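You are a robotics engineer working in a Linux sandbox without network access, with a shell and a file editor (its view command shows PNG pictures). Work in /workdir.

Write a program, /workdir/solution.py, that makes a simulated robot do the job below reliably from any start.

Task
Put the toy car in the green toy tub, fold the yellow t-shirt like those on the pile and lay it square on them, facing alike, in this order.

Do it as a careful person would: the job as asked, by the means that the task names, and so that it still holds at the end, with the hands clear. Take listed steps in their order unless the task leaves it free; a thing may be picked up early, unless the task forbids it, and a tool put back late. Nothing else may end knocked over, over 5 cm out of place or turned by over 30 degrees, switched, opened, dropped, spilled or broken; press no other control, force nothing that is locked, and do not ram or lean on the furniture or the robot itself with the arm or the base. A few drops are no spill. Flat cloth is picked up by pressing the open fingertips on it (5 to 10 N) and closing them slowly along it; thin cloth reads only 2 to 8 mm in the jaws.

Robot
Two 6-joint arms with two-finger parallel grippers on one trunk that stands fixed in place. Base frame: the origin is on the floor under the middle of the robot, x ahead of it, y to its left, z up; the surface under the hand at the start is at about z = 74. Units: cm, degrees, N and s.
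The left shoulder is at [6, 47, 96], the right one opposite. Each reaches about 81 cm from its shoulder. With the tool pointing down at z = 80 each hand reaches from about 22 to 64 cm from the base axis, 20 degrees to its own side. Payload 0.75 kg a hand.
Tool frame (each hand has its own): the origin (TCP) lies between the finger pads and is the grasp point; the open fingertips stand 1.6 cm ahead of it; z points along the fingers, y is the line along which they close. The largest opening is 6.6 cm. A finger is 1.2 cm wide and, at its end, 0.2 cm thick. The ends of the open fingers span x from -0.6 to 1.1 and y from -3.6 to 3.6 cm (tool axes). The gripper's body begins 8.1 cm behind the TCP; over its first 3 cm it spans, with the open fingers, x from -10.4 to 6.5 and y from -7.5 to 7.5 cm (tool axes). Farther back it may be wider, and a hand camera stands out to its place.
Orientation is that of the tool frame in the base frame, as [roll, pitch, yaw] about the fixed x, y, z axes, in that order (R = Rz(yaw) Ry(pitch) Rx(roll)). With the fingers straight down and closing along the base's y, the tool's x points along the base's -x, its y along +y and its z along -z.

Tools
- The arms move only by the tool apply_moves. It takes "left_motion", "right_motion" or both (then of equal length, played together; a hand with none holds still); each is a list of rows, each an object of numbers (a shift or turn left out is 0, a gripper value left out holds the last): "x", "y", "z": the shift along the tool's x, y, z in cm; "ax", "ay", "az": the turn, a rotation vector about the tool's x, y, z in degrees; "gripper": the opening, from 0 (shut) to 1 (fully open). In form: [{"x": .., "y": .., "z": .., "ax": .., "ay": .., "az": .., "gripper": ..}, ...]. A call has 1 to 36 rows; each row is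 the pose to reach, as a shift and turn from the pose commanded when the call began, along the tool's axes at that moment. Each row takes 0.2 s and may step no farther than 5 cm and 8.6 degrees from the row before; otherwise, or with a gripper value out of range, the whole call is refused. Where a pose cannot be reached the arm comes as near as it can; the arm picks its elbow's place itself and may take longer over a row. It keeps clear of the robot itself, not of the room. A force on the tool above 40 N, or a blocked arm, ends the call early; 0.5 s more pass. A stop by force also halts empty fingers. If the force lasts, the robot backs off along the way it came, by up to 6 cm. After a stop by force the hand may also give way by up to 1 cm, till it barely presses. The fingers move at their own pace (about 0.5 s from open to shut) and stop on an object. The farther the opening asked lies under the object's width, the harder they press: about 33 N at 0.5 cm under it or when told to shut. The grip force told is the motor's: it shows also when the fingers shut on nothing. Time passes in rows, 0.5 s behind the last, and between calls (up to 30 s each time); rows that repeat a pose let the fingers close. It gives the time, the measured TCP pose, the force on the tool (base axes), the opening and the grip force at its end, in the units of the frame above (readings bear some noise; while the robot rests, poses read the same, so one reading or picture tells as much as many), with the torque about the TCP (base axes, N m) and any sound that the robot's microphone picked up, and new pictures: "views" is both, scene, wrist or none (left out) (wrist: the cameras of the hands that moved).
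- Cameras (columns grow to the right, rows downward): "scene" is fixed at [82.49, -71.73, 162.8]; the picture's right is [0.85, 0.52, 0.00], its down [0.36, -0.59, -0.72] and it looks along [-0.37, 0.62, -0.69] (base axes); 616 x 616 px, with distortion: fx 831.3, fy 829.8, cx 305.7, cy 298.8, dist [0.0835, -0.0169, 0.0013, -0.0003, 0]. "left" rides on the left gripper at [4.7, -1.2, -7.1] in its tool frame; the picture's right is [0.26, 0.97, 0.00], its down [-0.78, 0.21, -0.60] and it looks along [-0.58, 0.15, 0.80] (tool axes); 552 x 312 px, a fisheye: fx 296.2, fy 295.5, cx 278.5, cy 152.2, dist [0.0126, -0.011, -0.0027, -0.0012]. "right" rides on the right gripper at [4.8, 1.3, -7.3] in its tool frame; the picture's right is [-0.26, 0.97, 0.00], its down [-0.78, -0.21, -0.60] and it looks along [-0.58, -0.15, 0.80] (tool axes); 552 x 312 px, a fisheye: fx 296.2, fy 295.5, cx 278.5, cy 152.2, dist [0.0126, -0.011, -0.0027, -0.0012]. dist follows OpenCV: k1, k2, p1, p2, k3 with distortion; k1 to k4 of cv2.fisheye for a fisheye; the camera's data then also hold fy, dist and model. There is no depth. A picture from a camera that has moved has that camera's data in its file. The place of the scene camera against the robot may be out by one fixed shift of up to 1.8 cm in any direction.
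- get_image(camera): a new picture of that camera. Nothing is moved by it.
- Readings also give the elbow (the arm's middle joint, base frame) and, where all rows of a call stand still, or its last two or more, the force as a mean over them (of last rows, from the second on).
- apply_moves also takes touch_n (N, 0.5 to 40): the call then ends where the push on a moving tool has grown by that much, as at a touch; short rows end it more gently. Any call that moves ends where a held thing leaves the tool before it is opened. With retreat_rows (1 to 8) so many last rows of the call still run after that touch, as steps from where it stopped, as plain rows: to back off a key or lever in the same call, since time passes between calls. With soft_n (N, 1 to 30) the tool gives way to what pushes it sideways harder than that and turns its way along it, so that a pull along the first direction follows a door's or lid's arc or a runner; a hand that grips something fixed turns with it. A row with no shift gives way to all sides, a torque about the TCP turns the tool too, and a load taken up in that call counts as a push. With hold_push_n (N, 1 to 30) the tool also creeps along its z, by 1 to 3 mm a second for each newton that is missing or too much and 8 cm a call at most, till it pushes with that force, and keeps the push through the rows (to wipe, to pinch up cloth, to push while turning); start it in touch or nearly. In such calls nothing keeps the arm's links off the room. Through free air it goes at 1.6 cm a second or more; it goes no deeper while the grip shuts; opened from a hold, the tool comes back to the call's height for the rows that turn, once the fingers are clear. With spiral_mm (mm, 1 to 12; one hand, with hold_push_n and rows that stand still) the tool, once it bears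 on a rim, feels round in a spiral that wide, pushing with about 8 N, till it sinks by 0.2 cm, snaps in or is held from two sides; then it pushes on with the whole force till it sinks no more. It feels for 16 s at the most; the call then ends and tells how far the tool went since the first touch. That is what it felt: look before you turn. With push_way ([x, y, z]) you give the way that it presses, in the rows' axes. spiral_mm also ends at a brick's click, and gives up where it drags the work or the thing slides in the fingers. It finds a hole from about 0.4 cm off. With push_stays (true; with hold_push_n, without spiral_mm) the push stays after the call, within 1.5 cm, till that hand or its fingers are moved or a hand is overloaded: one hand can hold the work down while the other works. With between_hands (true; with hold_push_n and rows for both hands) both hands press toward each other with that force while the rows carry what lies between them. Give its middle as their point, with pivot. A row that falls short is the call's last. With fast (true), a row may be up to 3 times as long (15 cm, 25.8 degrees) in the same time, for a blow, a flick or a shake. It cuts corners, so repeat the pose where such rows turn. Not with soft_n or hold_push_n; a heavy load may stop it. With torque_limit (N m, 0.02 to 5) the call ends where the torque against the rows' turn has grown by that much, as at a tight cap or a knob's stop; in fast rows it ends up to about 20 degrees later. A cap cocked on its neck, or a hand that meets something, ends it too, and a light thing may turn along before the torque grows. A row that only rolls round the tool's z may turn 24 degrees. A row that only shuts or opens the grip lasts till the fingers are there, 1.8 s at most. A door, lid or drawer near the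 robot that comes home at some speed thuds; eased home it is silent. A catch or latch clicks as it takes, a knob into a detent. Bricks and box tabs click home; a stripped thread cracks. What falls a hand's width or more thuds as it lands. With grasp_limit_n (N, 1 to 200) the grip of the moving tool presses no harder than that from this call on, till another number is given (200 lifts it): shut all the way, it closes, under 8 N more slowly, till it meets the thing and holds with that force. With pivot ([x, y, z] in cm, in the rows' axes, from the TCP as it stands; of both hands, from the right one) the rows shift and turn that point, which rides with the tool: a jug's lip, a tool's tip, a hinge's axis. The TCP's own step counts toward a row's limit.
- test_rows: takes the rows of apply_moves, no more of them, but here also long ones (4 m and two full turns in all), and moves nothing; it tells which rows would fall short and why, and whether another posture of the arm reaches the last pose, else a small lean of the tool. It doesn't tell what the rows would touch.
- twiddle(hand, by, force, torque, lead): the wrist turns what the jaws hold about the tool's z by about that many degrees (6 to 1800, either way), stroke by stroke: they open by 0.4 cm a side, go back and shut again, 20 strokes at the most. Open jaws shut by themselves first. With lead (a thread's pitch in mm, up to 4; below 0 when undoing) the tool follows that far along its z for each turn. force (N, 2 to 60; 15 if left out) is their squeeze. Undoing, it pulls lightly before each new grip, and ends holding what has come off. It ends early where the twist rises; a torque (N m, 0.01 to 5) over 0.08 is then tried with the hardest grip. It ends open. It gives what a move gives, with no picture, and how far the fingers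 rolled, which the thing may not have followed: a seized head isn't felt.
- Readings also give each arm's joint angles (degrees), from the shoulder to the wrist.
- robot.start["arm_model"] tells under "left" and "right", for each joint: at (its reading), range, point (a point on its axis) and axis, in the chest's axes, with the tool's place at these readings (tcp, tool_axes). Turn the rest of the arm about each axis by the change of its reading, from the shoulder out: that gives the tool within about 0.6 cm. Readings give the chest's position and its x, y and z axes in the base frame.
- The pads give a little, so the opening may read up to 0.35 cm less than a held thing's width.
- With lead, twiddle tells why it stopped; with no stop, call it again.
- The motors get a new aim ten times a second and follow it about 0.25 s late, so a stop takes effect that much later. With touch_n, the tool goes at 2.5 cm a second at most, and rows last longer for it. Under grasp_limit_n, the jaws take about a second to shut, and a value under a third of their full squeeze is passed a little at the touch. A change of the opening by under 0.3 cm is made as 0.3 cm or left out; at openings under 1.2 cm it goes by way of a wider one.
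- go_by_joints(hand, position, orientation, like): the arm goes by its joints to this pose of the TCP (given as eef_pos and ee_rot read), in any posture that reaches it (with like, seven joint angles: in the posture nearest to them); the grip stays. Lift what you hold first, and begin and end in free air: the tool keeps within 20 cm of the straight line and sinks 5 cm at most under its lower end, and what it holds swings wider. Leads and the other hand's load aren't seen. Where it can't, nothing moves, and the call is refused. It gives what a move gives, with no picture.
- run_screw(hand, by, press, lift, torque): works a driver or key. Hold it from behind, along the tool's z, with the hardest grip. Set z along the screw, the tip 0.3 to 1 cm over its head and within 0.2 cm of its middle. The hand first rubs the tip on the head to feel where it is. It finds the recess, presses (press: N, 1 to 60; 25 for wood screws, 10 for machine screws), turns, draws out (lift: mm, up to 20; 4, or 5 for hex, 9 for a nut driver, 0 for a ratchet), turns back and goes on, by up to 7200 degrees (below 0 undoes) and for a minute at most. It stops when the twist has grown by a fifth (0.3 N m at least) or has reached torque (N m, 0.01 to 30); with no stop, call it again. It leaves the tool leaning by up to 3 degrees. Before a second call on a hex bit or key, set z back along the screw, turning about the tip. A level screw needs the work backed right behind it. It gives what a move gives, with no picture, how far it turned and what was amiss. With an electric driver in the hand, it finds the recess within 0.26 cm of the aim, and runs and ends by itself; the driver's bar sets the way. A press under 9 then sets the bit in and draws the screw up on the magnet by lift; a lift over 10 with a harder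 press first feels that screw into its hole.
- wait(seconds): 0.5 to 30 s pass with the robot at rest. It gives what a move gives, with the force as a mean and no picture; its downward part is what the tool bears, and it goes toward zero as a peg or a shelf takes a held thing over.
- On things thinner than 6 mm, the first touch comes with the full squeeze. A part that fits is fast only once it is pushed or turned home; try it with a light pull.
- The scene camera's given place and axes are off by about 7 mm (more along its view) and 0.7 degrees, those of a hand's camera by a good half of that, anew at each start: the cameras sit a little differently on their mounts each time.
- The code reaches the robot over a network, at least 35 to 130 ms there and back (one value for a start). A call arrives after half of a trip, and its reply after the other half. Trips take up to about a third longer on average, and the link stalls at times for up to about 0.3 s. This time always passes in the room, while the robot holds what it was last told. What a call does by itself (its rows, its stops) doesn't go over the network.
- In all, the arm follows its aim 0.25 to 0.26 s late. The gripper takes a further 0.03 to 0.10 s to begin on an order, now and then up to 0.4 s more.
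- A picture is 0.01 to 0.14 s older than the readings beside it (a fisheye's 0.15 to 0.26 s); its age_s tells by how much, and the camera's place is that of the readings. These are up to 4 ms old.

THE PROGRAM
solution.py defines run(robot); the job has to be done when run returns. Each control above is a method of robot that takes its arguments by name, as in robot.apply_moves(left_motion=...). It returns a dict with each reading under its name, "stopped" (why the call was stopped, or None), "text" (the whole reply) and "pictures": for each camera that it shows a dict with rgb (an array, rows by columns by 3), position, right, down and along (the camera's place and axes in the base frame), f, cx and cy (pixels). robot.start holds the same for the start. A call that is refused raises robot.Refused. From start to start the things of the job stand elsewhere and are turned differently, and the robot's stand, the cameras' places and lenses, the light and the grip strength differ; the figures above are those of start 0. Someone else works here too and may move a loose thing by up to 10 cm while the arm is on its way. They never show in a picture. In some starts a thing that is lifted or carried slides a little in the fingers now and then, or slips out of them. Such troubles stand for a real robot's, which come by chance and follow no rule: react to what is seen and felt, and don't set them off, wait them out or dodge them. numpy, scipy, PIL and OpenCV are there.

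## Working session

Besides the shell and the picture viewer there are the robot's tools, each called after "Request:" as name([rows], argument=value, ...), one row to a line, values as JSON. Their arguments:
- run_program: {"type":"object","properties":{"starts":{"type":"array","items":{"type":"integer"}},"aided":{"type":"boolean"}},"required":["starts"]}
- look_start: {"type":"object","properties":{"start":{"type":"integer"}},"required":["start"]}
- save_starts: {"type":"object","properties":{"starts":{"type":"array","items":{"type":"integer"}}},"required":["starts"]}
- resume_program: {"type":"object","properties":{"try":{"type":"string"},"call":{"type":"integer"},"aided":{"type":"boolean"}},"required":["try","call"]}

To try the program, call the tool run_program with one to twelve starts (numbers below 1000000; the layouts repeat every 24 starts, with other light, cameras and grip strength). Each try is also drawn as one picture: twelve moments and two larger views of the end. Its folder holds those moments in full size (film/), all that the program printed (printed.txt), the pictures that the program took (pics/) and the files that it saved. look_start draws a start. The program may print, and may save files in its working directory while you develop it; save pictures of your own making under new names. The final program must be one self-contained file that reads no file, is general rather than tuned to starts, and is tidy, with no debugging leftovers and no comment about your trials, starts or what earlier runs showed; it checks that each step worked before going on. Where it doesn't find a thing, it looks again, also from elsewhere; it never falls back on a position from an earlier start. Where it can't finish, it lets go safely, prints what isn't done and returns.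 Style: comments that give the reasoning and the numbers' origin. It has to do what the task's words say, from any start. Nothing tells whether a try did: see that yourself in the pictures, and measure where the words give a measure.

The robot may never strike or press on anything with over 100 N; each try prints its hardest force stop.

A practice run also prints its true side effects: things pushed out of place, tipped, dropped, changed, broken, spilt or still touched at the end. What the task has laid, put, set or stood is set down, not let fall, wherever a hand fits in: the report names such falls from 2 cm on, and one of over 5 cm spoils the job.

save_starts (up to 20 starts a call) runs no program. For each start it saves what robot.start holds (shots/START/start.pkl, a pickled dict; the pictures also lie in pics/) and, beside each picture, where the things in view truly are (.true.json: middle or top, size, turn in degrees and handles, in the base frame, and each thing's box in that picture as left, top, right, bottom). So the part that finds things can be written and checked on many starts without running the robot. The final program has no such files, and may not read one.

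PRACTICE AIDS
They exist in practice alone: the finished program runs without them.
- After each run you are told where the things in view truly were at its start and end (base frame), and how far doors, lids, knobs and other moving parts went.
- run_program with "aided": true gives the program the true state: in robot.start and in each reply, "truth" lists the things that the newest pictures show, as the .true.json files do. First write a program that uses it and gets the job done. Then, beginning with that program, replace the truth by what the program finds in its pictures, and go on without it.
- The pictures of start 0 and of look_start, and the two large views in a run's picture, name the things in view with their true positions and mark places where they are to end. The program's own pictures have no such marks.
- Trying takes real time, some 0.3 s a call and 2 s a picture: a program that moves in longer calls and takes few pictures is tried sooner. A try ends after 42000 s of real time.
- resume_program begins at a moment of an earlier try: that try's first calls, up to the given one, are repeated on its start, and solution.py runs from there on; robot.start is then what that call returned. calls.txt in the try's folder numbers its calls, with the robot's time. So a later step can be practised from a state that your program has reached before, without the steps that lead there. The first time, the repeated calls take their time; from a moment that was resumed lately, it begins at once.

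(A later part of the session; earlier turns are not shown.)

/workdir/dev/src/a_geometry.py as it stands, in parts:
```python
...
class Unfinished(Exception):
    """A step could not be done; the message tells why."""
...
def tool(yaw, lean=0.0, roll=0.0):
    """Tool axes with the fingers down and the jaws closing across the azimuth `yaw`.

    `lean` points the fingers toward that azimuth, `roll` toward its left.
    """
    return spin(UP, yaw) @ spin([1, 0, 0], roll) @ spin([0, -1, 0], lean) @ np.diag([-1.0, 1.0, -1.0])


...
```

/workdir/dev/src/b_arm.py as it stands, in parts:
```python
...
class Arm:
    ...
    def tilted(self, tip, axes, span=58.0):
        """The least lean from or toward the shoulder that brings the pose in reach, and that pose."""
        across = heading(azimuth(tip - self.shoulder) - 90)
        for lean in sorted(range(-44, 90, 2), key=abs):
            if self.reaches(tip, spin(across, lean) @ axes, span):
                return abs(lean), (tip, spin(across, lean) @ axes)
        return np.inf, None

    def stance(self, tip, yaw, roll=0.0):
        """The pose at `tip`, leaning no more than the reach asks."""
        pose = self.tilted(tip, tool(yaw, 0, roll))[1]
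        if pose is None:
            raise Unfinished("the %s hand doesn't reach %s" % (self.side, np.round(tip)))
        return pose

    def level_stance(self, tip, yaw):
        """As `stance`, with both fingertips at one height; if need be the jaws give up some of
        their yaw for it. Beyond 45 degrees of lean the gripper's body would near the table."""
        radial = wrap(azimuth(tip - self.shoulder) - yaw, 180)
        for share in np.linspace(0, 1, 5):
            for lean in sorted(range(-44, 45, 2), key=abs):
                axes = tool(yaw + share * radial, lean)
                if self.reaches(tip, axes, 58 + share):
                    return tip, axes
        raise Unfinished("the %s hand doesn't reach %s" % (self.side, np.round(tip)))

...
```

```bash
cd /workdir && cat dev/src/e_shirt.py dev/src/f_run.py dev/src/z_dev.py dev/build.py
```

```text
# ---------------------------------------------------------------- the shirt

CLOTH = TABLE + 0.25        # top of the flat shirt
# The flat shirt's outline as measured on it: `a` from the middle of the hem, `b` across.
SHIRT = mirrored([(0, 0), (0, 16.62), (26.4, 16.6), (24.9, 20.5), (34.3, 26.4), (39.85, 16.7),
                  (44.3, 6.3), (45.1, 5.45), (43.8, 2.9), (43.55, 0)])
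SLEEVES = {-1: SHIRT[2:6], 1: SHIRT[14:18]}     # by side: -1 is right, 1 is left
COLLAR = SHIRT[6:14]
# A shirt of the pile, about its middle: the same collar at the far end of a rounded rectangle.
FOLDED = mirrored([(0, 0), (0, 8.4), (1.0, 9.45), (20.3, 9.45), (22.1, 6.3), (22.9, 5.45),
                   (21.6, 2.9), (21.35, 0)]) - [PILE.length / 2, 0]
STATIONS = np.arange(2.0, 41.0, 4.0)            # where along the shirt its side edges are measured


def side_profile(edge, frame, side, stations):
    """How far out the cloth reaches on that side at each station; nan where it isn't seen."""
    points, normals = frame.local(edge[0]), edge[1] @ frame.axes.T
    points = points[(side * normals[:, 1] > 0.4) & (np.abs(points[:, 1]) < 32)]
    groups = [side * points[np.abs(points[:, 0] - a) < 2, 1] for a in stations]
    return np.array([np.percentile(group, 75) if len(group) > 3 else np.nan for group in groups])


def end_of(edge, frame, way, across=(0, 7)):
    """Where the cloth ends toward `way` (1 far, -1 near) in a band of |b|; nan if it isn't seen."""
    points, normals = frame.local(edge[0]), edge[1] @ frame.axes.T
    band = (np.abs(points[:, 1]) >= across[0]) & (np.abs(points[:, 1]) <= across[1])
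    ends = points[(way * normals[:, 0] > 0.5) & band & (np.abs(points[:, 0] - 22) < 45), 0]
    return float(np.median(ends)) if len(ends) > 5 else np.nan


def centred(edge, frame, stations):
    """The frame moved onto the line midway between the two side edges."""
    for _ in range(2):
        middle = (side_profile(edge, frame, 1, stations) - side_profile(edge, frame, -1, stations)) / 2
        seen = np.isfinite(middle)
        if seen.sum() >= 3:
            slope, offset = theilslopes(middle[seen], stations[seen])[:2]
            frame = frame.moved(0, offset, np.degrees(np.arctan(slope)))
    return frame


class ShirtJob:
    """Folds the shirt and lays it on the pile."""

    PINCH = 3.5     # opening for a pinch: under 3 cm the cloth stays flat between the fingertips
    MARGIN = 0.8    # the outer fingertip stands this far inside the edge; both have to be on cloth
    ROLL = 45.0     # the hand rolls over with a flap, so that the pinched end lies down too

    def __init__(self, arm, scene, shirt):
        self.arm, self.scene, self.shirt = arm, scene, shirt
        self.outline = SHIRT        # the part of the outline that still lies as it is known
        self.table_edge = min(shirt.at(*corner)[0] for corner in SHIRT)     # no nearer than this
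        self.pile = None

    def run(self):
        self.find_pile()
        self.fold_side(-1)
        self.draw_near()
        self.fold_side(1)
        self.fold_hem()
        self.carry()
        self.inspect()

    # -- looking

    def find_pile(self):
        """The pile's frame: at its middle, `a` toward the collar."""
        views = [self.scene.picture(), self.arm.picture()]
        frame, view = PILE.locate(self.arm, views + SURVEY_VIEWS, 44)
        edge = seen_edge([view], "blue", PILE.height)
        fits = [register(FOLDED, edge, frame.moved(0, 0, turn), 3.0) for turn in (0, 90, 180, 270)]
        self.pile = max(fits, key=lambda fit: fit[1])[0]
        log('PILE', self.pile.origin, self.pile.yaw, np.array([fit[1] for fit in fits])); dev_truth('folded blue t-shirt')  #DEV
        dev_top('pile', view, self.pile, (-17, 17, -17, 17), PILE.height, .1, np.vstack([np.linspace(p, q, 5) for p, q in zip(FOLDED, FOLDED[1:])]))  #DEV

    def look_at(self, a, b, distance=50.0):
        return self.arm.look(self.shirt.at(a, b), self.shirt.yaw, distance, 12)

    def track(self, *views):
        """Follow the shirt's sliding. Returns its seen edge."""
        edge = seen_edge(views, "yellow", CLOTH + 0.1)
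        self.shirt, share = register(self.outline, edge, self.shirt)
        log('TRACK', self.shirt.origin, self.shirt.yaw, share); dev_truth('yellow t-shirt', self.shirt)  #DEV
        return edge

    # -- handling cloth

    def set_on(self, point, yaw, opening, force):
        """Press the open fingertips on the cloth, the jaws closing across the azimuth `yaw`."""
        arm = self.arm
        tip, axes = arm.level_stance(point + 0.4 * UP, yaw)
        arm.travel(arm.raised((tip, axes), tip[2] + 4), opening=opening)
        arm.move((tip + 0.3 * UP, axes), step=2, rest=1)
        aim = tip + 0.3 * UP + arm.shortfall(tip) * [1, 1, 0]
        # The push builds up with a time constant of about a second, and not while the jaws shut.
        arm.move((aim, axes), rest=9, **arm.pushing(force))

    def holds(self):
        """Two plies of cloth read 0.2 in the jaws, empty jaws 0."""
        return self.arm.opening() > 0.08

    def pinch(self, point, yaw, opening=PINCH, force=6):
        """Pinch up a ridge of cloth. Returns where the fingertips stood, or None after a miss."""
        arm = self.arm
        self.set_on(point, yaw, opening, force)
        if not arm.stay(6, opening=0, grasp_limit_n=30, **arm.pushing(force)):
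            arm.stay(4)             # the rising ridge can be taken for a lost grip, which ends the call
        tip, axes = arm.pose()[0], arm.goal()[1]
        arm.move((np.append(arm.goal()[0][:2], tip[2] + 1.5), axes), step=1)
        for _ in range(2):          # jaws that dragged on the table stop short: shut them anew
            if arm.squeeze() < 15:
                arm.stay(1, opening=0.55)
                arm.stay(2, opening=0)
        log('PINCH off', tip - point, arm.opening(), arm.squeeze())  #DEV
        return tip if self.holds() else None

    def lead(self, poses, step=2.0, turn=7.0):
        """Lead the held cloth through the poses. Returns whether it is still held."""
        for _ in range(3):
            if self.arm.move(*poses, step=step, turn=turn) or not self.holds():
                break
            here = self.arm.pose()[0]
            nearest = int(np.argmin([np.linalg.norm(tip - here) for tip, _ in poses]))
            poses = poses[min(nearest + 1, len(poses) - 1):]
        return self.holds()

    def let_go(self, comb=None):
        """Open, and draw the fingers off along their length."""
        arm = self.arm
        arm.stay(3, opening=3.0)
        tip, axes = arm.goal()
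        if comb is not None:
            tip = tip + comb
        way = [arm.tilted(point, axes)[1] for point in (tip, tip - 4 * axes[:, 2], tip - 4 * axes[:, 2] + 4 * UP)]
        arm.move(*[pose for pose in way if pose], step=2)

    def turn_over(self, start, end, height, yaws, roll):
        """The poses of an arch from `start` to `end`, along which the hand yaws and rolls."""
        return [self.arm.stance(start + (end - start) * t + UP * height * min(1, 1.15 * np.sin(np.pi * t)),
                                yaws[0] + (yaws[1] - yaws[0]) * t, roll * min(1, 1.3 * t))
                for t in np.linspace(0, 1, 13)[2:]]

    # -- folding

    def fold_side(self, side):
        """Turn the hem's corner over, then lead the sleeve across, which takes the side along."""
        self.turn_corner(side)
        self.outline = SHIRT[6:] if side < 0 else np.vstack([self.right_fold, COLLAR])
        self.turn_sleeve(side)
        view = self.look_at(19, 4 if side < 0 else 0)
        edge = self.track(view)
        profile = side_profile(edge, self.shirt, side, STATIONS)
        log('PROFILE', side, profile.round(1).tolist()); dev_top('side%d' % side, view, self.shirt)  #DEV
        if side < 0:
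            seen = np.isfinite(profile)
            self.right_fold = np.vstack([(0, 0), (0, 1 - profile[seen][0]), np.c_[STATIONS, -profile][seen]])
            self.outline = np.vstack([self.right_fold, SHIRT[6:]])

    def turn_corner(self, side):
        shirt = self.shirt
        for _ in range(3):
            start = self.pinch(shirt.at(P['ca'], side * (SHIRT[-2, 1] - self.MARGIN - self.PINCH / 2)), shirt.yaw)
            if start is not None:
                break
        else:
            raise Unfinished("the hem's corner could not be pinched")
        end = shirt.at(P['ca'], side * P['cb', side], TABLE + 2)
        self.lead(self.turn_over(start, end, P['ch'], (shirt.yaw, shirt.yaw), side * self.ROLL), step=1.5)
        self.let_go()

    def turn_sleeve(self, side):
        for _ in range(3):
            views = self.look_at(19, 4 if side < 0 else 0), self.look_at(32, side * 15, 38)
            edge = self.track(*views)
            sleeve, share = register(SLEEVES[side], edge, self.shirt)
            log('SLEEVE', self.shirt.local(sleeve.at(30, side * 23)), sleeve.yaw - self.shirt.yaw, share, 'prof', side_profile(edge, self.shirt, side, STATIONS[:6]).round(1).tolist()); dev_top('corner%d' % side, views[0], self.shirt)  #DEV
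            low, high = np.abs(SHIRT[3:5])
            cuff = Frame(low + 0.8 * (high - low), azimuth(high - low))
            grasp, inner = cuff.at(0, -self.MARGIN - self.PINCH / 2), cuff.at(0, -self.MARGIN - self.PINCH)
            start = self.pinch(sleeve.at(grasp[0], side * grasp[1]), sleeve.yaw + side * cuff.yaw)
            if start is not None:
                break
        else:
            raise Unfinished("the sleeve could not be pinched")
        end = self.shirt.at(inner[0] + P['da', side], side * (2 * P['bf', side] - inner[1]), TABLE + 2.2)
        yaws = self.shirt.yaw + side * cuff.yaw * np.array([1, -1])
        self.lead(self.turn_over(start, end, P['hk', side] * np.linalg.norm(end - start) / 2, yaws, side * self.ROLL))
        self.let_go()

    def draw_near(self):
        """Slide the shirt to the right until its left cuff is in easy reach, or the pile is near."""
        arm = self.arm
        for _ in range(3):
            cuff = (self.shirt.at(31, 21) - arm.shoulder)[:2]
            wanted = cuff[1] - np.sqrt(max(66.0 ** 2 - cuff[0] ** 2, 0))
            corners = self.shirt.local([self.pile.at(a, b) for a, b in FOLDED])
            room = -corners[:, 1].max() - PILE.width / 2 - 5
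            log('DRAG wanted', wanted, 'room', room)  #DEV
            way = min(wanted, room)
            if way < 2.5:
                return
            self.set_on(self.shirt.at(20.5, 6), self.shirt.yaw + 90, JAWS, P['df'])
            start, (tip, axes) = arm.pose()[0], arm.goal()
            arm.move((tip - (way + 1) * heading(90), axes), step=0.8, **arm.pushing(P['df']))
            slid = arm.pose()[0] - start
            arm.move((arm.pose()[0] + 4 * UP, axes), step=1.5)
            self.shirt = Frame(self.shirt.origin + slid[:2], self.shirt.yaw)
            log('slid', slid, self.shirt.origin)  #DEV
            view = self.look_at(19, 4)
            self.track(view)
            dev_top('drag', view, self.shirt)  #DEV

    def fold_hem(self):
        """Lead the hem up to the collar, after drawing the collar into reach by it."""
        arm = self.arm
        for _ in range(3):
            view = self.look_at(17, 0)
            edge = seen_edge([view], "yellow", CLOTH + 0.2)
            strip = centred(edge, self.shirt, STATIONS)
            self.shirt = strip = strip.moved(end_of(edge, strip, -1, (0, 5)), 0)
            neck = end_of(edge, strip, 1, (0, 3))
            log('STRIP neck', neck, 'width', (side_profile(edge, strip, 1, STATIONS) + side_profile(edge, strip, -1, STATIONS)).round(1).tolist()); dev_top('strip', view, strip); dev_truth('yellow t-shirt', strip)  #DEV
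            start = self.pinch(strip.at(self.MARGIN + P['hw'] / 2, 0), strip.yaw + 90, P['hw'])
            if start is not None:
                break
        else:
            raise Unfinished("the hem could not be pinched")
        inner = self.MARGIN + P['hw']
        goal = neck - inner + P['hd']
        pull = np.linalg.norm((strip.at(goal, 0) - arm.shoulder)[:2]) - 50
        pull = float(np.clip(min(pull, start[0] - 19, 16), 0, None))
        log('PULL', pull)  #DEV
        lifted = start - pull * strip.ahead + 4 * UP
        end = strip.at(goal - pull, 0, TABLE + 3)
        yaw = strip.yaw + 90
        self.lead([arm.stance(start + 3 * UP, yaw), arm.stance(lifted, yaw)], step=1.5)
        self.lead(self.turn_over(lifted, end, P['hh'], (yaw, yaw), P['hr']))
        self.scene.picture()  #DEV
        self.let_go(P['comb'] * strip.ahead)
        self.shirt = strip.moved(21.7 - pull, 0)

    def measure_packet(self, height):
        view = self.arm.look(self.shirt.at(10, 0, height), self.shirt.yaw, 44, 5)
        edge = seen_edge([view], "yellow", height)
        stations = np.arange(3.0, 20.0, 3.0)
        packet = centred(edge, self.shirt, stations)
        self.shirt = packet = packet.moved(end_of(edge, packet, -1), 0)
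        log('PACKET', packet.origin, packet.yaw, 'length', end_of(edge, packet, 1, (4, 6.5)), 'width', (side_profile(edge, packet, 1, stations) + side_profile(edge, packet, -1, stations)).round(1).tolist()); dev_truth('yellow t-shirt', packet)  #DEV
        dev_top('packet', view, packet, (-6, 30, -18, 18), height, .1); self.scene.picture()  #DEV

    def carry(self):
        """Lift the packet by its fold, turn it about, and drag it down onto the pile."""
        arm = self.arm
        self.find_pile()
        for _ in range(3):
            self.measure_packet(TABLE + 1)
            packet = self.shirt
            start = self.pinch(packet.at(P['fm'] + P['fw'] / 2, 0, TABLE + 1.5), packet.yaw + 90, P['fw'], P['ff'])
            if start is not None:
                break
        else:
            raise Unfinished("the folded shirt could not be pinched")
        pile, top, yaw = self.pile, TABLE + 4.2, packet.yaw + 90
        hang = packet.at(14, 0, top + 25)
        self.lead([arm.stance(point, yaw) for point in (packet.at(5, 0, TABLE + 9), packet.at(11, 0, TABLE + 20), hang)])
        self.scene.picture()  #DEV
        over, turn = pile.at(P['x0'], 0, top + 25), wrap(pile.yaw - packet.yaw) - 180
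        self.lead([arm.stance(hang + (over - hang) * t, yaw + turn * t) for t in np.linspace(0, 1, 13)[1:]], turn=5)
        self.scene.picture()  #DEV
        end = -PILE.length / 2 + P['x1']
        way = [(P['x0'] + (end - P['x0']) * t, 2.0 + 18.5 * (1 - t ** P['pw'])) for t in np.linspace(0, 1, 9)]
        poses = [arm.stance(pile.at(a, 0, top + z), yaw + turn, -P['lr'] * t) for (a, z), t in zip(way, np.linspace(0, 1, 9))]
        self.lead(poses[:5], step=1.5)
        self.scene.picture()  #DEV
        self.lead(poses[5:], step=1.5)
        self.scene.picture()  #DEV
        self.let_go()
        self.shirt = pile.moved(-PILE.length / 2, 0)

    def inspect(self):
        self.measure_packet(TABLE + 5.2)
        log('RESULT', self.pile.local(self.shirt.origin) + [PILE.length / 2, 0], wrap(self.shirt.yaw - self.pile.yaw))  #DEV
        dev_top('end', self.arm.picture(), self.pile, (-18, 18, -18, 18), TABLE + 5.2, .1, np.vstack([np.linspace(p, q, 5) for p, q in zip(FOLDED, FOLDED[1:])]))  #DEV
        self.arm.look(self.pile.at(0, 0, TABLE + 5), self.pile.yaw - 70, 28, 62)  #DEV


# ---------------------------------------------------------------- the job

SURVEY_VIEWS = []


def survey(robot, left, right, scene):
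    """Find the flat shirt, and use its known outline to calibrate both arms and the cameras."""
    views = [owner.view(robot.start) for owner in (scene, left, right)]
    shirt = whole_table(views, "yellow", CLOTH, 1.0).best_match(SHIRT)
    # Each joint's offset shows only if the views differ in that joint's angle.
    for a, b, turn, distance, slant in ((20, 0, 0, 48, 15), (28, 10, 35, 36, 30), (12, -10, 80, 36, 5), (30, -16, -35, 32, 5)):
        views.append(right.look(shirt.at(a, b), shirt.yaw + turn, distance, slant))
    right.park()
    for a, b, turn, distance, slant in ((14, 10, -75, 38, 25), (28, 18, -25, 34, 10)):
        views.append(left.look(shirt.at(a, b), shirt.yaw + turn, distance, slant))
    shirt, misfits = calibrate(views, SHIRT, shirt, CLOTH)
    log('CALIB', np.round(misfits, 1), right.fault.round(1), shirt.origin, shirt.yaw); dev_truth('yellow t-shirt', shirt)  #DEV
    SURVEY_VIEWS[:] = views
    return shirt


def run(robot):
    dev_start(robot)  #DEV
    left, right, scene = Arm(robot, "left"), Arm(robot, "right"), SceneCamera(robot)
    try:
        shirt = survey(robot, left, right, scene)
        CarJob(left, scene).run()
        left.park()
        ShirtJob(right, scene, shirt).run()
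        right.park()
    except Unfinished as trouble:
        print("Not done:", trouble)
        log('NOT DONE', trouble)  #DEV

# ---------------------------------------------------------------- dev only
import pickle, sys
_F = open('log.txt', 'w'); TRUTH = {}; LOG = []; NOW = [0.]
def log(*a): print(*[np.round(x, 2) if isinstance(x, (float, np.floating, np.ndarray)) else x for x in a], file=_F, flush=True)
def take(r):
    for t in r.get('truth') or []: TRUTH[t['name']] = t
def dev_call(arm, pose, options):
    r = arm.reply; h = arm.side; take(r); NOW[0] = r['time']; LOG.append(0)
    f = sys._getframe(1); names = []
    while f and len(names) < 2:
        if f.f_code.co_name not in ('send', 'move', '<genexpr>', 'stay', 'travel'): names.append(f.f_code.co_name)
        f = f.f_back
    log(len(LOG), '<'.join(names), h[0], r['time'], np.round(pose[0], 1), 'err', np.round(arm.reading()[0] - pose[0], 1), 'F', r[h + '_force'], 'op', r[h + '_opening'], r[h + '_grasp_force'],
        (r['stopped'] or '')[:80], 'REACH' if 'out of reach' in r['text'] else '')
def dev_picture(arm, r): take(r); LOG.append(0)
def dev_top(name, view, frame, box=(-6, 50, -28, 28), z=74.5, res=.16, marks=()):
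    A, B = np.meshgrid(np.arange(box[1], box[0], -res), np.arange(box[3], box[2], -res), indexing='ij')
    P = np.dstack([frame.origin + np.dstack([A, B]) @ frame.axes, np.full(A.shape, z)])
    im = np.ascontiguousarray(cv2.remap(view.rgb, view.pixels(P), None, cv2.INTER_CUBIC)[..., ::-1])
    for a, b in marks: cv2.circle(im, (int((box[3] - b) / res), int((box[1] - a) / res)), 1, (255, 0, 255), -1)
    cv2.imwrite('top_%03d_%s.png' % (len(LOG), name), im)
def dev_truth(name, frame=None):
    t = TRUTH.get(name)
    if t: log('  TRUTH', name, {k: v for k, v in t.items() if k not in ('name', 'box', 'size', 'foot_top_z')})
    if t and frame is not None and 'neck' in t: log('  TRUTH local', 'neck', frame.local(t['neck']), 'own', frame.local(t.get('own_corners', t['corners'])).round(1).tolist())
P = {}
def dev_start(robot):
    take(robot.start); g = np.random.default_rng(int(robot.start['pictures']['scene']['rgb'].sum()) % 100003 + SEED)
    U = lambda a, b: round(float(g.uniform(a, b)), 2); C = lambda *v: v[int(g.integers(len(v)))]
    P.update(ca=3., ch=3., df=C(4, 7), hw=C(3.5, 4.5), hd=U(0, 1.5), hh=U(7, 11), hr=30, comb=C(0, 4), fm=C(.8, 1.5), fw=C(3.5, 5.), ff=C(6, 9), x0=U(13, 17), x1=1., pw=C(1.3, 2.), lr=C(20, 45))
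    for s in (-1, 1): P.update({('cb', s): U(6.2, 8), ('da', s): U(-2.5, 0), ('bf', s): U(9.2, 10.2), ('hk', s): U(.4, .62)})
    log('PARAMS', P)
SEED = 0
import glob,sys,re
final='final' in sys.argv
fs=sorted(glob.glob('/workdir/dev/src/*.py')); out=''
for f in fs:
    if final and f.endswith('z_dev.py'): continue
    out+=open(f).read()
if final: out=''.join(l for l in out.splitlines(True) if not l.rstrip().endswith('#DEV')); out=out.rstrip()+'\n'
open('/workdir/solution.py' if 'tmp' not in sys.argv else '/tmp/sol.py','w').write(out)
```

```bash
cd /workdir && cat dev/fake.py && cat dev/view.py dev/sheet.py && ls runs | tail -15 && cat shots/5/pics/*scene.true.json | head -c 2500
```

```text
"""kinematic stand-in with flat drawings of the things: checks that the program runs and its rows are legal"""
import pickle,sys,json,os,numpy as np,cv2
from scipy.spatial.transform import Rotation as Rot
PILES={3:(44.7,-66.3,18),5:(50.6,-63.3,18),10:(46.7,-67,-5),11:(48.4,-73.4,27),12:(40,-51.6,-21),16:(41.4,-64.3,-5),22:(49.7,-69.2,13),2:(37,-67.7,-6),8:(37.1,-62.3,0),9:(43.1,-59.9,-13),0:(47.9,-66.8,-19),23:(42.2,-67.8,-21),13:(41.8,-63.9,15)}
class Fake:
    class Refused(Exception): pass
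    def __init__(s,n,G):
        s.G=G; s.start=pickle.load(open(f'/workdir/shots/{n}/start.pkl','rb')); T={}
        for c in('scene','left','right'):
            for t in json.load(open(f'/workdir/shots/{n}/pics/000_{c}.true.json'))['things']: T[t['name']]=t
        F=G['Frame']; t=T['yellow t-shirt']; c=np.array(t['own_corners'])[:,:2]; o=(c[0]+c[1])/2; s.shirt=F(o,G['azimuth'](np.array(t['neck'][:2])-o))
        s.car=F(T['toy car']['centre'],T['toy car']['yaw']); s.tub=F(T['green toy tub']['centre'],T['green toy tub']['yaw']); p=PILES.get(n,(48,-67,10)); s.pile=F(p,p[2])
        s.s=dict(s.start); s.t=0; s.stage=0; s.rel={}; s.cams=s.start['pictures']; s.rays={}; s.held=None
        for h in('left','right'):
            p,R=s.pose(h); c=s.cams[h]; s.rel[h]=(R.inv().apply(c['position']-p),R.inv().apply([c['right'],c['down'],c['along']]))
        s.start=dict(s.start,pictures={c:s.get_image(c)['pictures'][c] for c in s.cams})
    def pose(s,h): return np.array(s.s[h+'_eef_pos']),Rot.from_euler('xyz',s.s[h+'_ee_rot'],degrees=True)
    def apply_moves(s,**k):
        for h in('left','right'):
            rows=k.get(h+'_motion')
            if not rows: continue
            assert len(rows)<=36; n=len(rows)
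            p0,R0=s.pose(h); d0=np.zeros(3);r0=Rot.identity(); was=s.s[h+'_opening']; tips=[]
            for r in rows:
                d=np.array([r.get(a,0) for a in'xyz']); q=Rot.from_rotvec(np.radians([r.get(a,0) for a in('ax','ay','az')]))
                assert np.linalg.norm(d-d0)<=5 and np.degrees((r0.inv()*q).magnitude())<=8.6,(d,d0); d0,r0=d,q
                assert 0<=r['gripper']<=1; s.s[h+'_opening']=max(.3 if h=='right' else 2.5,r['gripper']*6.6); s.s[h+'_grasp_force']=30.*(r['gripper']==0)
                tips.append((p0+R0.apply(d)+(R0*q).apply([0,0,1.6]),(R0*q).as_matrix()))
            bad=[i for i,t in enumerate(tips) if not s.arms[h].reaches(*t,59.6)]
            if bad: print('  !! reach',h,round(s.t),bad,np.round(tips[bad[0]][0]),np.round(s.arms[h].posture(*tips[bad[0]])[0]))
            s.s[h+'_eef_pos']=list(p0+R0.apply(d0)); s.s[h+'_ee_rot']=list((R0*r0).as_euler('xyz',degrees=True)); F=s.G['Frame']; tip=tips[-1][0]
            if 'hold_push_n' in k and was>6 and s.s[h+'_opening']>6 and tip[2]<76: s.shirt=F(s.shirt.origin+R0.apply(d0)[:2],s.shirt.yaw)
            if h=='left' and was==2.5 and s.s[h+'_opening']>3: s.car=F(tip,s.tub.yaw)
            if h=='right' and was==.3 and s.s[h+'_opening']>2:
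                s.stage+=1
                if s.stage==5: s.shirt=s.shirt.moved(s.shirt.local(tip)[0]-39+21.7,0)
                if s.stage==6: s.shirt=s.pile.moved(-11,0)
        s.t+=.2*n+.6; s.s.update(time=round(s.t,1),stopped=None,text=''); return dict(s.s)
    def get_image(s,camera):
        G=s.G; c=dict(s.cams[camera])
        if camera!='scene':
            p,R=s.pose(camera); c['position']=p+R.apply(s.rel[camera][0]); c['right'],c['down'],c['along']=R.apply(s.rel[camera][1])
        class O: fault=np.zeros(6)
        v=G['View'](c,O,np.eye(6)); im=np.zeros_like(c['rgb']); im[:]=(170,135,92); S=G['SHIRT']; rect=lambda l,w:np.array([(-l,-w),(l,-w),(l,w),(-l,w),(-l,-w)])/2
        shape=[S,S,np.vstack([[(0,0),(0,-9),(43,-9)],S[6:]]),np.vstack([[(0,0),(0,-9),(43,-9)],S[6:]]),np.vstack([[(0,0),(0,-9),(43,-9)],S[6:14],[(43,9),(0,9),(0,0)]]),G['FOLDED']+[11.45,0]][min(s.stage,5)]
        for fr,ch,z,col in((s.pile,G['FOLDED'],77.7,(65,85,120)),(s.shirt,shape,74.3 if s.stage<6 else 79.2,(180,140,48)),(s.tub,rect(15,10),78.3,(80,125,30)),(s.car,rect(8.8,2.8),76.7,(130,45,38))):
            pts=np.vstack([np.linspace(fr.at(*a,z),fr.at(*b,z),30) for a,b in zip(ch,ch[1:])]); uv=v.pixels(pts); uv=uv[uv[:,0]>-999]
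            if len(uv)>3: cv2.fillPoly(im,[np.round(uv*16).astype(np.int32)],col,cv2.LINE_AA,4)
        if camera!='scene':
            for f in([(178,120),(186,140),(165,312),(0,312),(0,215)],[(360,72),(552,105),(552,312),(455,312),(362,100)]):
                f=np.array(f,np.int32)
                if camera=='left': f[:,0]=552-f[:,0]
                cv2.fillPoly(im,[f],(48,44,42))
        c['rgb']=im; return dict(stopped=None,text='',pictures={camera:c})
if __name__=='__main__':
    os.makedirs('/tmp/fk',exist_ok=True); os.chdir('/tmp/fk'); src=open('/workdir/solution.py').read()
    for n in sys.argv[1:]:
        g={}; exec(compile(src,'/workdir/solution.py','exec'),g); f=Fake(int(n),g); f.arms={h:g['Arm'](f,h) for h in('left','right')}; g['run'](f); print(n,'t',round(f.t),'stage',f.stage)
import sys,cv2,numpy as np,os,json,glob
exec(open('/workdir/dev/cam.py').read())
def load(f):
    c=json.load(open(f[:-4]+'.json')); c={k:(np.array(v) if isinstance(v,list) else v) for k,v in c.items()}
    c['rgb']=cv2.imread(f); return c
def crop(f,box,size=440):
    """crop of the picture round a world box (x0,x1,y0,y1)"""
    c=load(f); P=np.array([[x,y,z] for x in box[:2] for y in box[2:4] for z in (74,box[4] if len(box)>4 else 78)],float)
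    uv=project(c,P); uv=uv[uv[:,0]>-9e3]; m=(uv.min(0)+uv.max(0))/2; r=(uv.max(0)-uv.min(0)).max()/2
    s=size/2/r; M=np.array([[s,0,size/2-s*m[0]],[0,s,size/2-s*m[1]]])
    im=cv2.warpAffine(c['rgb'],M,(size,size),flags=cv2.INTER_CUBIC)
    t=f.split('/')[-3][4:]+' '+os.path.basename(f)[:-4]
    cv2.putText(im,t,(4,16),0,.5,(255,255,255),3);cv2.putText(im,t,(4,16),0,.5,(0,0,255),1); return im
def grid(ims,cols,out='/workdir/dev/s.jpg'):
    ims=list(ims)
    while len(ims)%cols: ims.append(np.zeros_like(ims[0]))
    cv2.imwrite(out,np.vstack([np.hstack(ims[i:i+cols]) for i in range(0,len(ims),cols)]))
def cut(f,x0=95,x1=445,scale=.62,y0=0,y1=312):
    im=cv2.imread(f)[y0:y1,x0:x1]; im=cv2.resize(im,None,fx=scale,fy=scale,interpolation=cv2.INTER_AREA if scale<1 else cv2.INTER_CUBIC)
    t=f.split('/')[-3][9:]+' '+os.path.basename(f)[:3]
    cv2.putText(im,t,(2,12),0,.4,(255,255,255),3);cv2.putText(im,t,(2,12),0,.4,(0,0,255),1); return im
def files(run,cam): return sorted(glob.glob(f'/workdir/runs/{run}/pics/*_{cam}.png'))[1:]
import sys,cv2,numpy as np,os
def sheet(files,out,cols=3,w=552):
    ims=[]
    for f in files:
        im=cv2.imread(f); s=w/im.shape[1]; im=cv2.resize(im,None,fx=s,fy=s,interpolation=cv2.INTER_AREA if s<1 else cv2.INTER_CUBIC)
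        cv2.putText(im,os.path.basename(f)[:-4],(4,16),0,.5,(255,255,255),2);cv2.putText(im,os.path.basename(f)[:-4],(4,16),0,.5,(0,0,255),1); ims.append(im)
    rows=[]
    for i in range(0,len(ims),cols):
        r=ims[i:i+cols]; h=max(a.shape[0] for a in r)
        r=[cv2.copyMakeBorder(a,0,h-a.shape[0],0,w-a.shape[1],0) for a in r]; r+=[np.zeros((h,w,3),np.uint8)]*(cols-len(r)); rows.append(np.hstack(r))
    cv2.imwrite(out,np.vstack(rows))
if __name__=='__main__': sheet(sys.argv[3:],'/workdir/dev/s.jpg',int(sys.argv[1]),int(sys.argv[2]))
009_start16
009_start2
009_start22
009_start23
009_start3
009_start8
009_start9
010_start11
010_start13
010_start16
010_start2
010_start23
010_start3
010_start8
010_start9
{"time_s": 0.0, "things": [{"name": "toy car", "centre": [46.3, 12.7, 76.2], "size": [8.8, 4.3, 4.3], "yaw": -65.0, "tilt": 0, "foot_top_z": [74.0, 78.3], "box": [309, 260, 343, 315]}, {"name": "toy tub", "top": [64.2, 23.7, 74.4], "size": [14.4, 9.4], "yaw": -94.0}, {"name": "yellow t-shirt", "centre": [58.1, -18.9, 74.2], "corners": [[33.1, -5.2, 74.2], [37.2, -38.3, 74.2], [72.6, -42.6, 74.3], [66.4, 7.5, 74.3]], "top_z": 74.8, "own_corners": [[37.2, -38.3, 74.2], [33.1, -5.2, 74.2], [66.4, 7.5, 74.3], [72.6, -42.6, 74.3]], "lies_open": 1.0, "neck": [78.2, -16.5, 74.2], "box": [27, 353, 501, 623]}, {"name": "green toy tub", "centre": [64.2, 23.7, 76.2], "size": [15.0, 10.0, 4.5], "yaw": -94.0, "tilt": 0, "foot_top_z": [74.0, 78.5], "box": [423, 220, 531, 333]}]}
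```

```bash
cd /workdir && python3 - <<'E'
import re
p='dev/src/b_arm.py'; s=open(p).read()
old=s[s.index("    def stance(self"):s.index("    def level_stance")]
new='''    def stance(self, tip, yaw, roll=0.0):
        """The pose at `tip`, leaning no more than the reach asks. Far out, the hand gives up
        its roll rather than lean by more than 50 degrees."""
        options = [self.tilted(tip, tool(yaw, 0, roll * share), 59 - share) for share in np.linspace(1, 0, 6)]
        pose = min(options, key=lambda option: max(option[0], 50))[1]
        if pose is None:
            raise Unfinished("the %s hand doesn't reach %s" % (self.side, np.round(tip)))
        return pose

'''
s=s.replace(old,new); open(p,'w').write(s)
E
python3 dev/build.py && python3 dev/fake.py 5 1 7 10 14 20 2 2>&1 | tail -40
```

```text
  !! reach right 173 [16, 17] [ 43. -56. 111.] [ 56.   1. 119.   6.]
  !! reach right 177 [0] [ 43. -52. 110.] [ 55.   1. 118.   7.]
5 t 221 stage 6
  !! reach right 172 [17, 18] [ 41. -59. 111.] [ 55.   1. 119.   7.]
1 t 222 stage 6
  !! reach right 171 [17, 18] [ 41. -59. 111.] [ 55.   1. 118.   7.]
7 t 220 stage 6
10 t 224 stage 6
  !! reach left 31 [1, 2, 3, 4] [35. 10. 85.] [ 48.  -0.  65. 172.]
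  !! reach right 172 [17, 18] [ 41. -59. 111.] [ 55.   1. 119.   6.]
14 t 222 stage 6
  !! reach right 171 [17, 18] [ 41. -59. 111.] [ 55.   1. 119.   6.]
20 t 220 stage 6
  !! reach right 150 [19, 20] [ 33. -60. 111.] [ 51.   2. 119.   7.]
2 t 203 stage 6
```

Request:
run_program(starts=[2,3,8,11,12,5,10,14], aided=true)

```text
start 2: the program ran to its end; ended at 255 s after 132 calls; force stops 0; side effects: none; picture: runs/011_start2/film.png
truly, at the start (base frame, cm): toy car middle [34.1, 5.4, 76.2], turned 75.0 degrees; toy tub top [47.3, 14.6, 74.4], turned -100.0 degrees; yellow t-shirt middle [49.2, -24.7, 74.2], its own corners (two of the hem, then the upper outer ends) [[28.9, -44.7, 74.2], [23.8, -11.8, 74.2], [56.7, 2.0, 74.3], [64.5, -47.9, 74.3]], the middle of its top edge [69.2, -21.6, 74.2], 100% lying open; green toy tub middle [47.3, 14.6, 76.2], turned -100.0 degrees
truly, at the end (base frame, cm): toy car middle [47.4, 14.5, 76.6], turned 80.0 degrees; toy tub top [47.3, 14.6, 74.4], turned -100.0 degrees; yellow t-shirt middle [43.5, -67.9, 79.7], its own corners (two of the hem, then the upper outer ends) [[47.6, -63.4, 78.3], [44.1, -72.9, 78.3], [53.7, -72.9, 78.3], [51.9, -59.9, 75.1]], the middle of its top edge [50.4, -67.0, 74.1], 28% lying open; green toy tub middle [47.3, 14.6, 76.2], turned -100.0 degrees; folded blue t-shirt middle [37.0, -67.7, 77.1], turned -96.0 degrees; folded red t-shirt middle [38.0, -68.0, 75.0], turned -99.0 degrees

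start 3: the program ran to its end; ended at 40 s after 27 calls; force stops 0; side effects: te car is still touched; picture: runs/011_start3/film.png
truly, at the start (base frame, cm): toy car middle [22.9, -3.1, 76.2], turned -28.0 degrees; toy tub top [43.2, 8.4, 74.4], turned -88.0 degrees; yellow t-shirt middle [48.1, -23.9, 74.2], its own corners (two of the hem, then the upper outer ends) [[27.2, -43.3, 74.2], [23.1, -10.2, 74.2], [56.4, 2.5, 74.3], [62.6, -47.6, 74.3]], the middle of its top edge [68.2, -21.5, 74.2], 100% lying open; green toy tub middle [43.2, 8.4, 76.2], turned -88.0 degrees; folded blue t-shirt middle [44.7, -66.3, 77.1], turned -72.0 degrees; folded red t-shirt middle [45.7, -65.2, 75.0], turned -75.0 degrees
truly, at the end (base frame, cm): toy car middle [33.1, 3.1, 84.9], turned -56.0 degrees; toy tub top [43.2, 8.4, 74.4], turned -88.0 degrees; yellow t-shirt middle [48.1, -23.9, 74.2], its own corners (two of the hem, then the upper outer ends) [[27.2, -43.3, 74.2], [23.1, -10.2, 74.2], [56.4, 2.5, 74.3], [62.6, -47.6, 74.3]], the middle of its top edge [68.2, -21.5, 74.2], 100% lying open; green toy tub middle [43.2, 8.4, 76.2], turned -88.0 degrees; folded blue t-shirt middle [44.7, -66.3, 77.1], turned -72.0 degrees; folded red t-shirt middle [45.7, -65.2, 75.0], turned -75.0 degrees
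Not done: the left arm is blocked: None

start 8: the program ran to its end; ended at 241 s after 126 calls; force stops 0; side effects: none; picture: runs/011_start8/film.png
truly, at the start (base frame, cm): toy car middle [29.4, 6.4, 76.2], turned -46.0 degrees; toy tub top [48.9, 13.0, 74.4], turned -103.0 degrees; yellow t-shirt middle [48.1, -23.9, 74.2], its own corners (two of the hem, then the upper outer ends) [[27.2, -43.3, 74.2], [23.1, -10.2, 74.2], [56.4, 2.5, 74.3], [62.6, -47.5, 74.3]], the middle of its top edge [68.2, -21.4, 74.2], 100% lying open; green toy tub middle [48.9, 13.0, 76.2], turned -103.0 degrees
truly, at the end (base frame, cm): toy car middle [48.7, 12.8, 76.6], turned 77.0 degrees; toy tub top [48.9, 13.0, 74.4], turned -103.0 degrees; yellow t-shirt middle [32.8, -63.7, 79.7], its own corners (two of the hem, then the upper outer ends) [[36.9, -59.4, 79.9], [45.0, -71.9, 78.3], [36.8, -58.8, 80.4], [37.3, -64.4, 79.5]], the middle of its top edge [44.1, -62.6, 81.1], 26% lying open; folded blue t-shirt middle [37.1, -62.3, 77.1], turned -90.0 degrees; folded red t-shirt middle [38.1, -62.0, 75.0], turned -92.0 degrees; green toy tub middle [48.9, 13.0, 76.2], turned -103.0 degrees

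start 11: the program ran to its end; ended at 244 s after 129 calls; force stops 0; side effects: none; picture: runs/011_start11/film.png
truly, at the start (base frame, cm): toy car middle [41.1, -6.3, 76.2], turned 83.0 degrees; toy tub top [55.3, 9.3, 74.4], turned -56.0 degrees; yellow t-shirt middle [47.3, -30.1, 74.2], its own corners (two of the hem, then the upper outer ends) [[26.1, -49.2, 74.2], [22.5, -16.0, 74.2], [56.1, -3.8, 74.3], [61.4, -54.0, 74.3]], the middle of its top edge [67.5, -28.0, 74.2], 100% lying open; green toy tub middle [55.3, 9.3, 76.2], turned -56.0 degrees
truly, at the end (base frame, cm): toy car middle [55.1, 9.0, 76.6], turned 124.0 degrees; toy tub top [55.3, 9.3, 74.4], turned -56.0 degrees; yellow t-shirt middle [51.2, -71.4, 80.3], its own corners (two of the hem, then the upper outer ends) [[54.4, -71.1, 78.3], [56.4, -74.0, 78.3], [56.5, -64.6, 78.2], [60.1, -68.0, 77.4]], the middle of its top edge [59.3, -64.3, 79.1], 22% lying open; green toy tub middle [55.3, 9.3, 76.2], turned -56.0 degrees

start 12: the program ran to its end; ended at 147 s after 87 calls; force stops 0; side effects: none; picture: runs/011_start12/film.png
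truly, at the start (base frame, cm): toy car middle [36.8, 17.9, 76.2], turned -102.0 degrees; toy tub top [49.9, 28.8, 74.4], turned -71.0 degrees; yellow t-shirt middle [48.1, -13.9, 74.2], its own corners (two of the hem, then the upper outer ends) [[27.2, -33.3, 74.2], [23.1, -0.2, 74.2], [56.4, 12.5, 74.3], [62.6, -37.6, 74.3]], the middle of its top edge [68.2, -11.5, 74.2], 100% lying open; green toy tub middle [49.9, 28.8, 76.2], turned -71.0 degrees; folded blue t-shirt middle [40.0, -51.6, 77.1], turned -111.0 degrees; folded red t-shirt middle [40.9, -51.2, 75.0], turned -114.0 degrees
truly, at the end (base frame, cm): toy car middle [49.7, 29.0, 76.6], turned -70.0 degrees; toy tub top [49.9, 28.8, 74.4], turned -71.0 degrees; yellow t-shirt middle [45.3, -15.5, 74.6], its own corners (two of the hem, then the upper outer ends) [[24.5, -28.8, 75.1], [22.3, -7.3, 74.2], [48.8, 7.1, 74.2], [57.8, -12.9, 76.0]], the middle of its top edge [64.9, -12.2, 74.2], 71% lying open; green toy tub middle [49.9, 28.8, 76.2], turned -71.0 degrees; folded blue t-shirt middle [40.0, -51.6, 77.1], turned -111.0 degrees; folded red t-shirt middle [40.9, -51.2, 75.0], turned -114.0 degrees
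Not done: the hem's corner could not be pinched

start 5: the program ran to its end; ended at 288 s after 145 calls; force stops 0; side effects: none; picture: runs/011_start5/film.png
truly, at the start (base frame, cm): toy car middle [46.3, 12.7, 76.2], turned -65.0 degrees; toy tub top [64.2, 23.7, 74.4], turned -94.0 degrees; yellow t-shirt middle [58.1, -18.9, 74.2], its own corners (two of the hem, then the upper outer ends) [[37.2, -38.3, 74.2], [33.1, -5.2, 74.2], [66.4, 7.5, 74.3], [72.6, -42.6, 74.3]], the middle of its top edge [78.2, -16.5, 74.2], 100% lying open; green toy tub middle [64.2, 23.7, 76.2], turned -94.0 degrees
truly, at the end (base frame, cm): toy car middle [63.2, 23.8, 76.6], turned -79.0 degrees; toy tub top [63.3, 24.0, 74.4], turned -90.0 degrees; yellow t-shirt middle [55.3, -62.5, 79.1], its own corners (two of the hem, then the upper outer ends) [[54.0, -60.2, 78.3], [59.4, -71.7, 76.8], [69.2, -61.3, 74.2], [65.5, -55.7, 76.8]], the middle of its top edge [62.4, -55.7, 74.2], 28% lying open; folded blue t-shirt middle [50.6, -63.3, 77.1], turned -72.0 degrees; folded red t-shirt middle [51.5, -62.2, 75.0], turned -75.0 degrees; green toy tub middle [63.3, 24.0, 76.2], turned -90.0 degrees

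start 10: the program ran to its end; ended at 286 s after 144 calls; force stops 0; side effects: none; picture: runs/011_start10/film.png
truly, at the start (base frame, cm): toy car middle [38.5, 15.0, 76.2], turned -146.0 degrees; toy tub top [54.1, 12.2, 74.4], turned -96.0 degrees; yellow t-shirt middle [59.9, -24.9, 74.2], its own corners (two of the hem, then the upper outer ends) [[38.7, -44.0, 74.2], [35.1, -10.9, 74.2], [68.6, 1.4, 74.3], [74.1, -48.8, 74.3]], the middle of its top edge [80.1, -22.7, 74.2], 100% lying open; green toy tub middle [54.1, 12.2, 76.2], turned -96.0 degrees
truly, at the end (base frame, cm): toy car middle [53.8, 12.3, 76.6], turned -96.0 degrees; toy tub top [54.1, 12.2, 74.4], turned -96.0 degrees; yellow t-shirt middle [49.0, -68.7, 79.2], its own corners (two of the hem, then the upper outer ends) [[47.6, -64.7, 78.3], [39.3, -66.9, 81.2], [61.3, -77.1, 74.3], [62.2, -61.1, 74.2]], the middle of its top edge [60.1, -64.0, 75.4], 31% lying open; folded blue t-shirt middle [46.7, -67.0, 77.1], turned -95.0 degrees; folded red t-shirt middle [47.7, -67.2, 75.0], turned -98.0 degrees; green toy tub middle [54.1, 12.2, 76.2], turned -96.0 degrees

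start 14: the program ran to its end; ended at 51 s after 33 calls; force stops 0; side effects: te car is still touched; picture: runs/011_start14/film.png
truly, at the start (base frame, cm): toy car middle [33.0, 9.9, 76.2], turned 150.0 degrees; toy tub top [46.3, 10.5, 74.4], turned -102.0 degrees; yellow t-shirt middle [58.0, -24.0, 74.2], its own corners (two of the hem, then the upper outer ends) [[36.9, -43.2, 74.2], [33.1, -10.2, 74.2], [66.5, 2.4, 74.3], [72.3, -47.8, 74.3]], the middle of its top edge [78.2, -21.7, 74.2], 100% lying open; green toy tub middle [46.3, 10.5, 76.2], turned -102.0 degrees
truly, at the end (base frame, cm): toy car middle [37.0, 14.2, 85.2], turned 136.0 degrees; toy tub top [46.3, 10.5, 74.4], turned -102.0 degrees; yellow t-shirt middle [58.0, -24.0, 74.2], its own corners (two of the hem, then the upper outer ends) [[36.9, -43.2, 74.2], [33.1, -10.2, 74.2], [66.5, 2.4, 74.3], [72.3, -47.8, 74.3]], the middle of its top edge [78.2, -21.7, 74.2], 100% lying open; green toy tub middle [46.3, 10.5, 76.2], turned -102.0 degrees; folded blue t-shirt middle [50.6, -61.8, 77.1], turned -78.0 degrees; folded red t-shirt middle [51.7, -60.6, 75.0], turned -80.0 degrees
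Not done: the left arm is blocked: None
```

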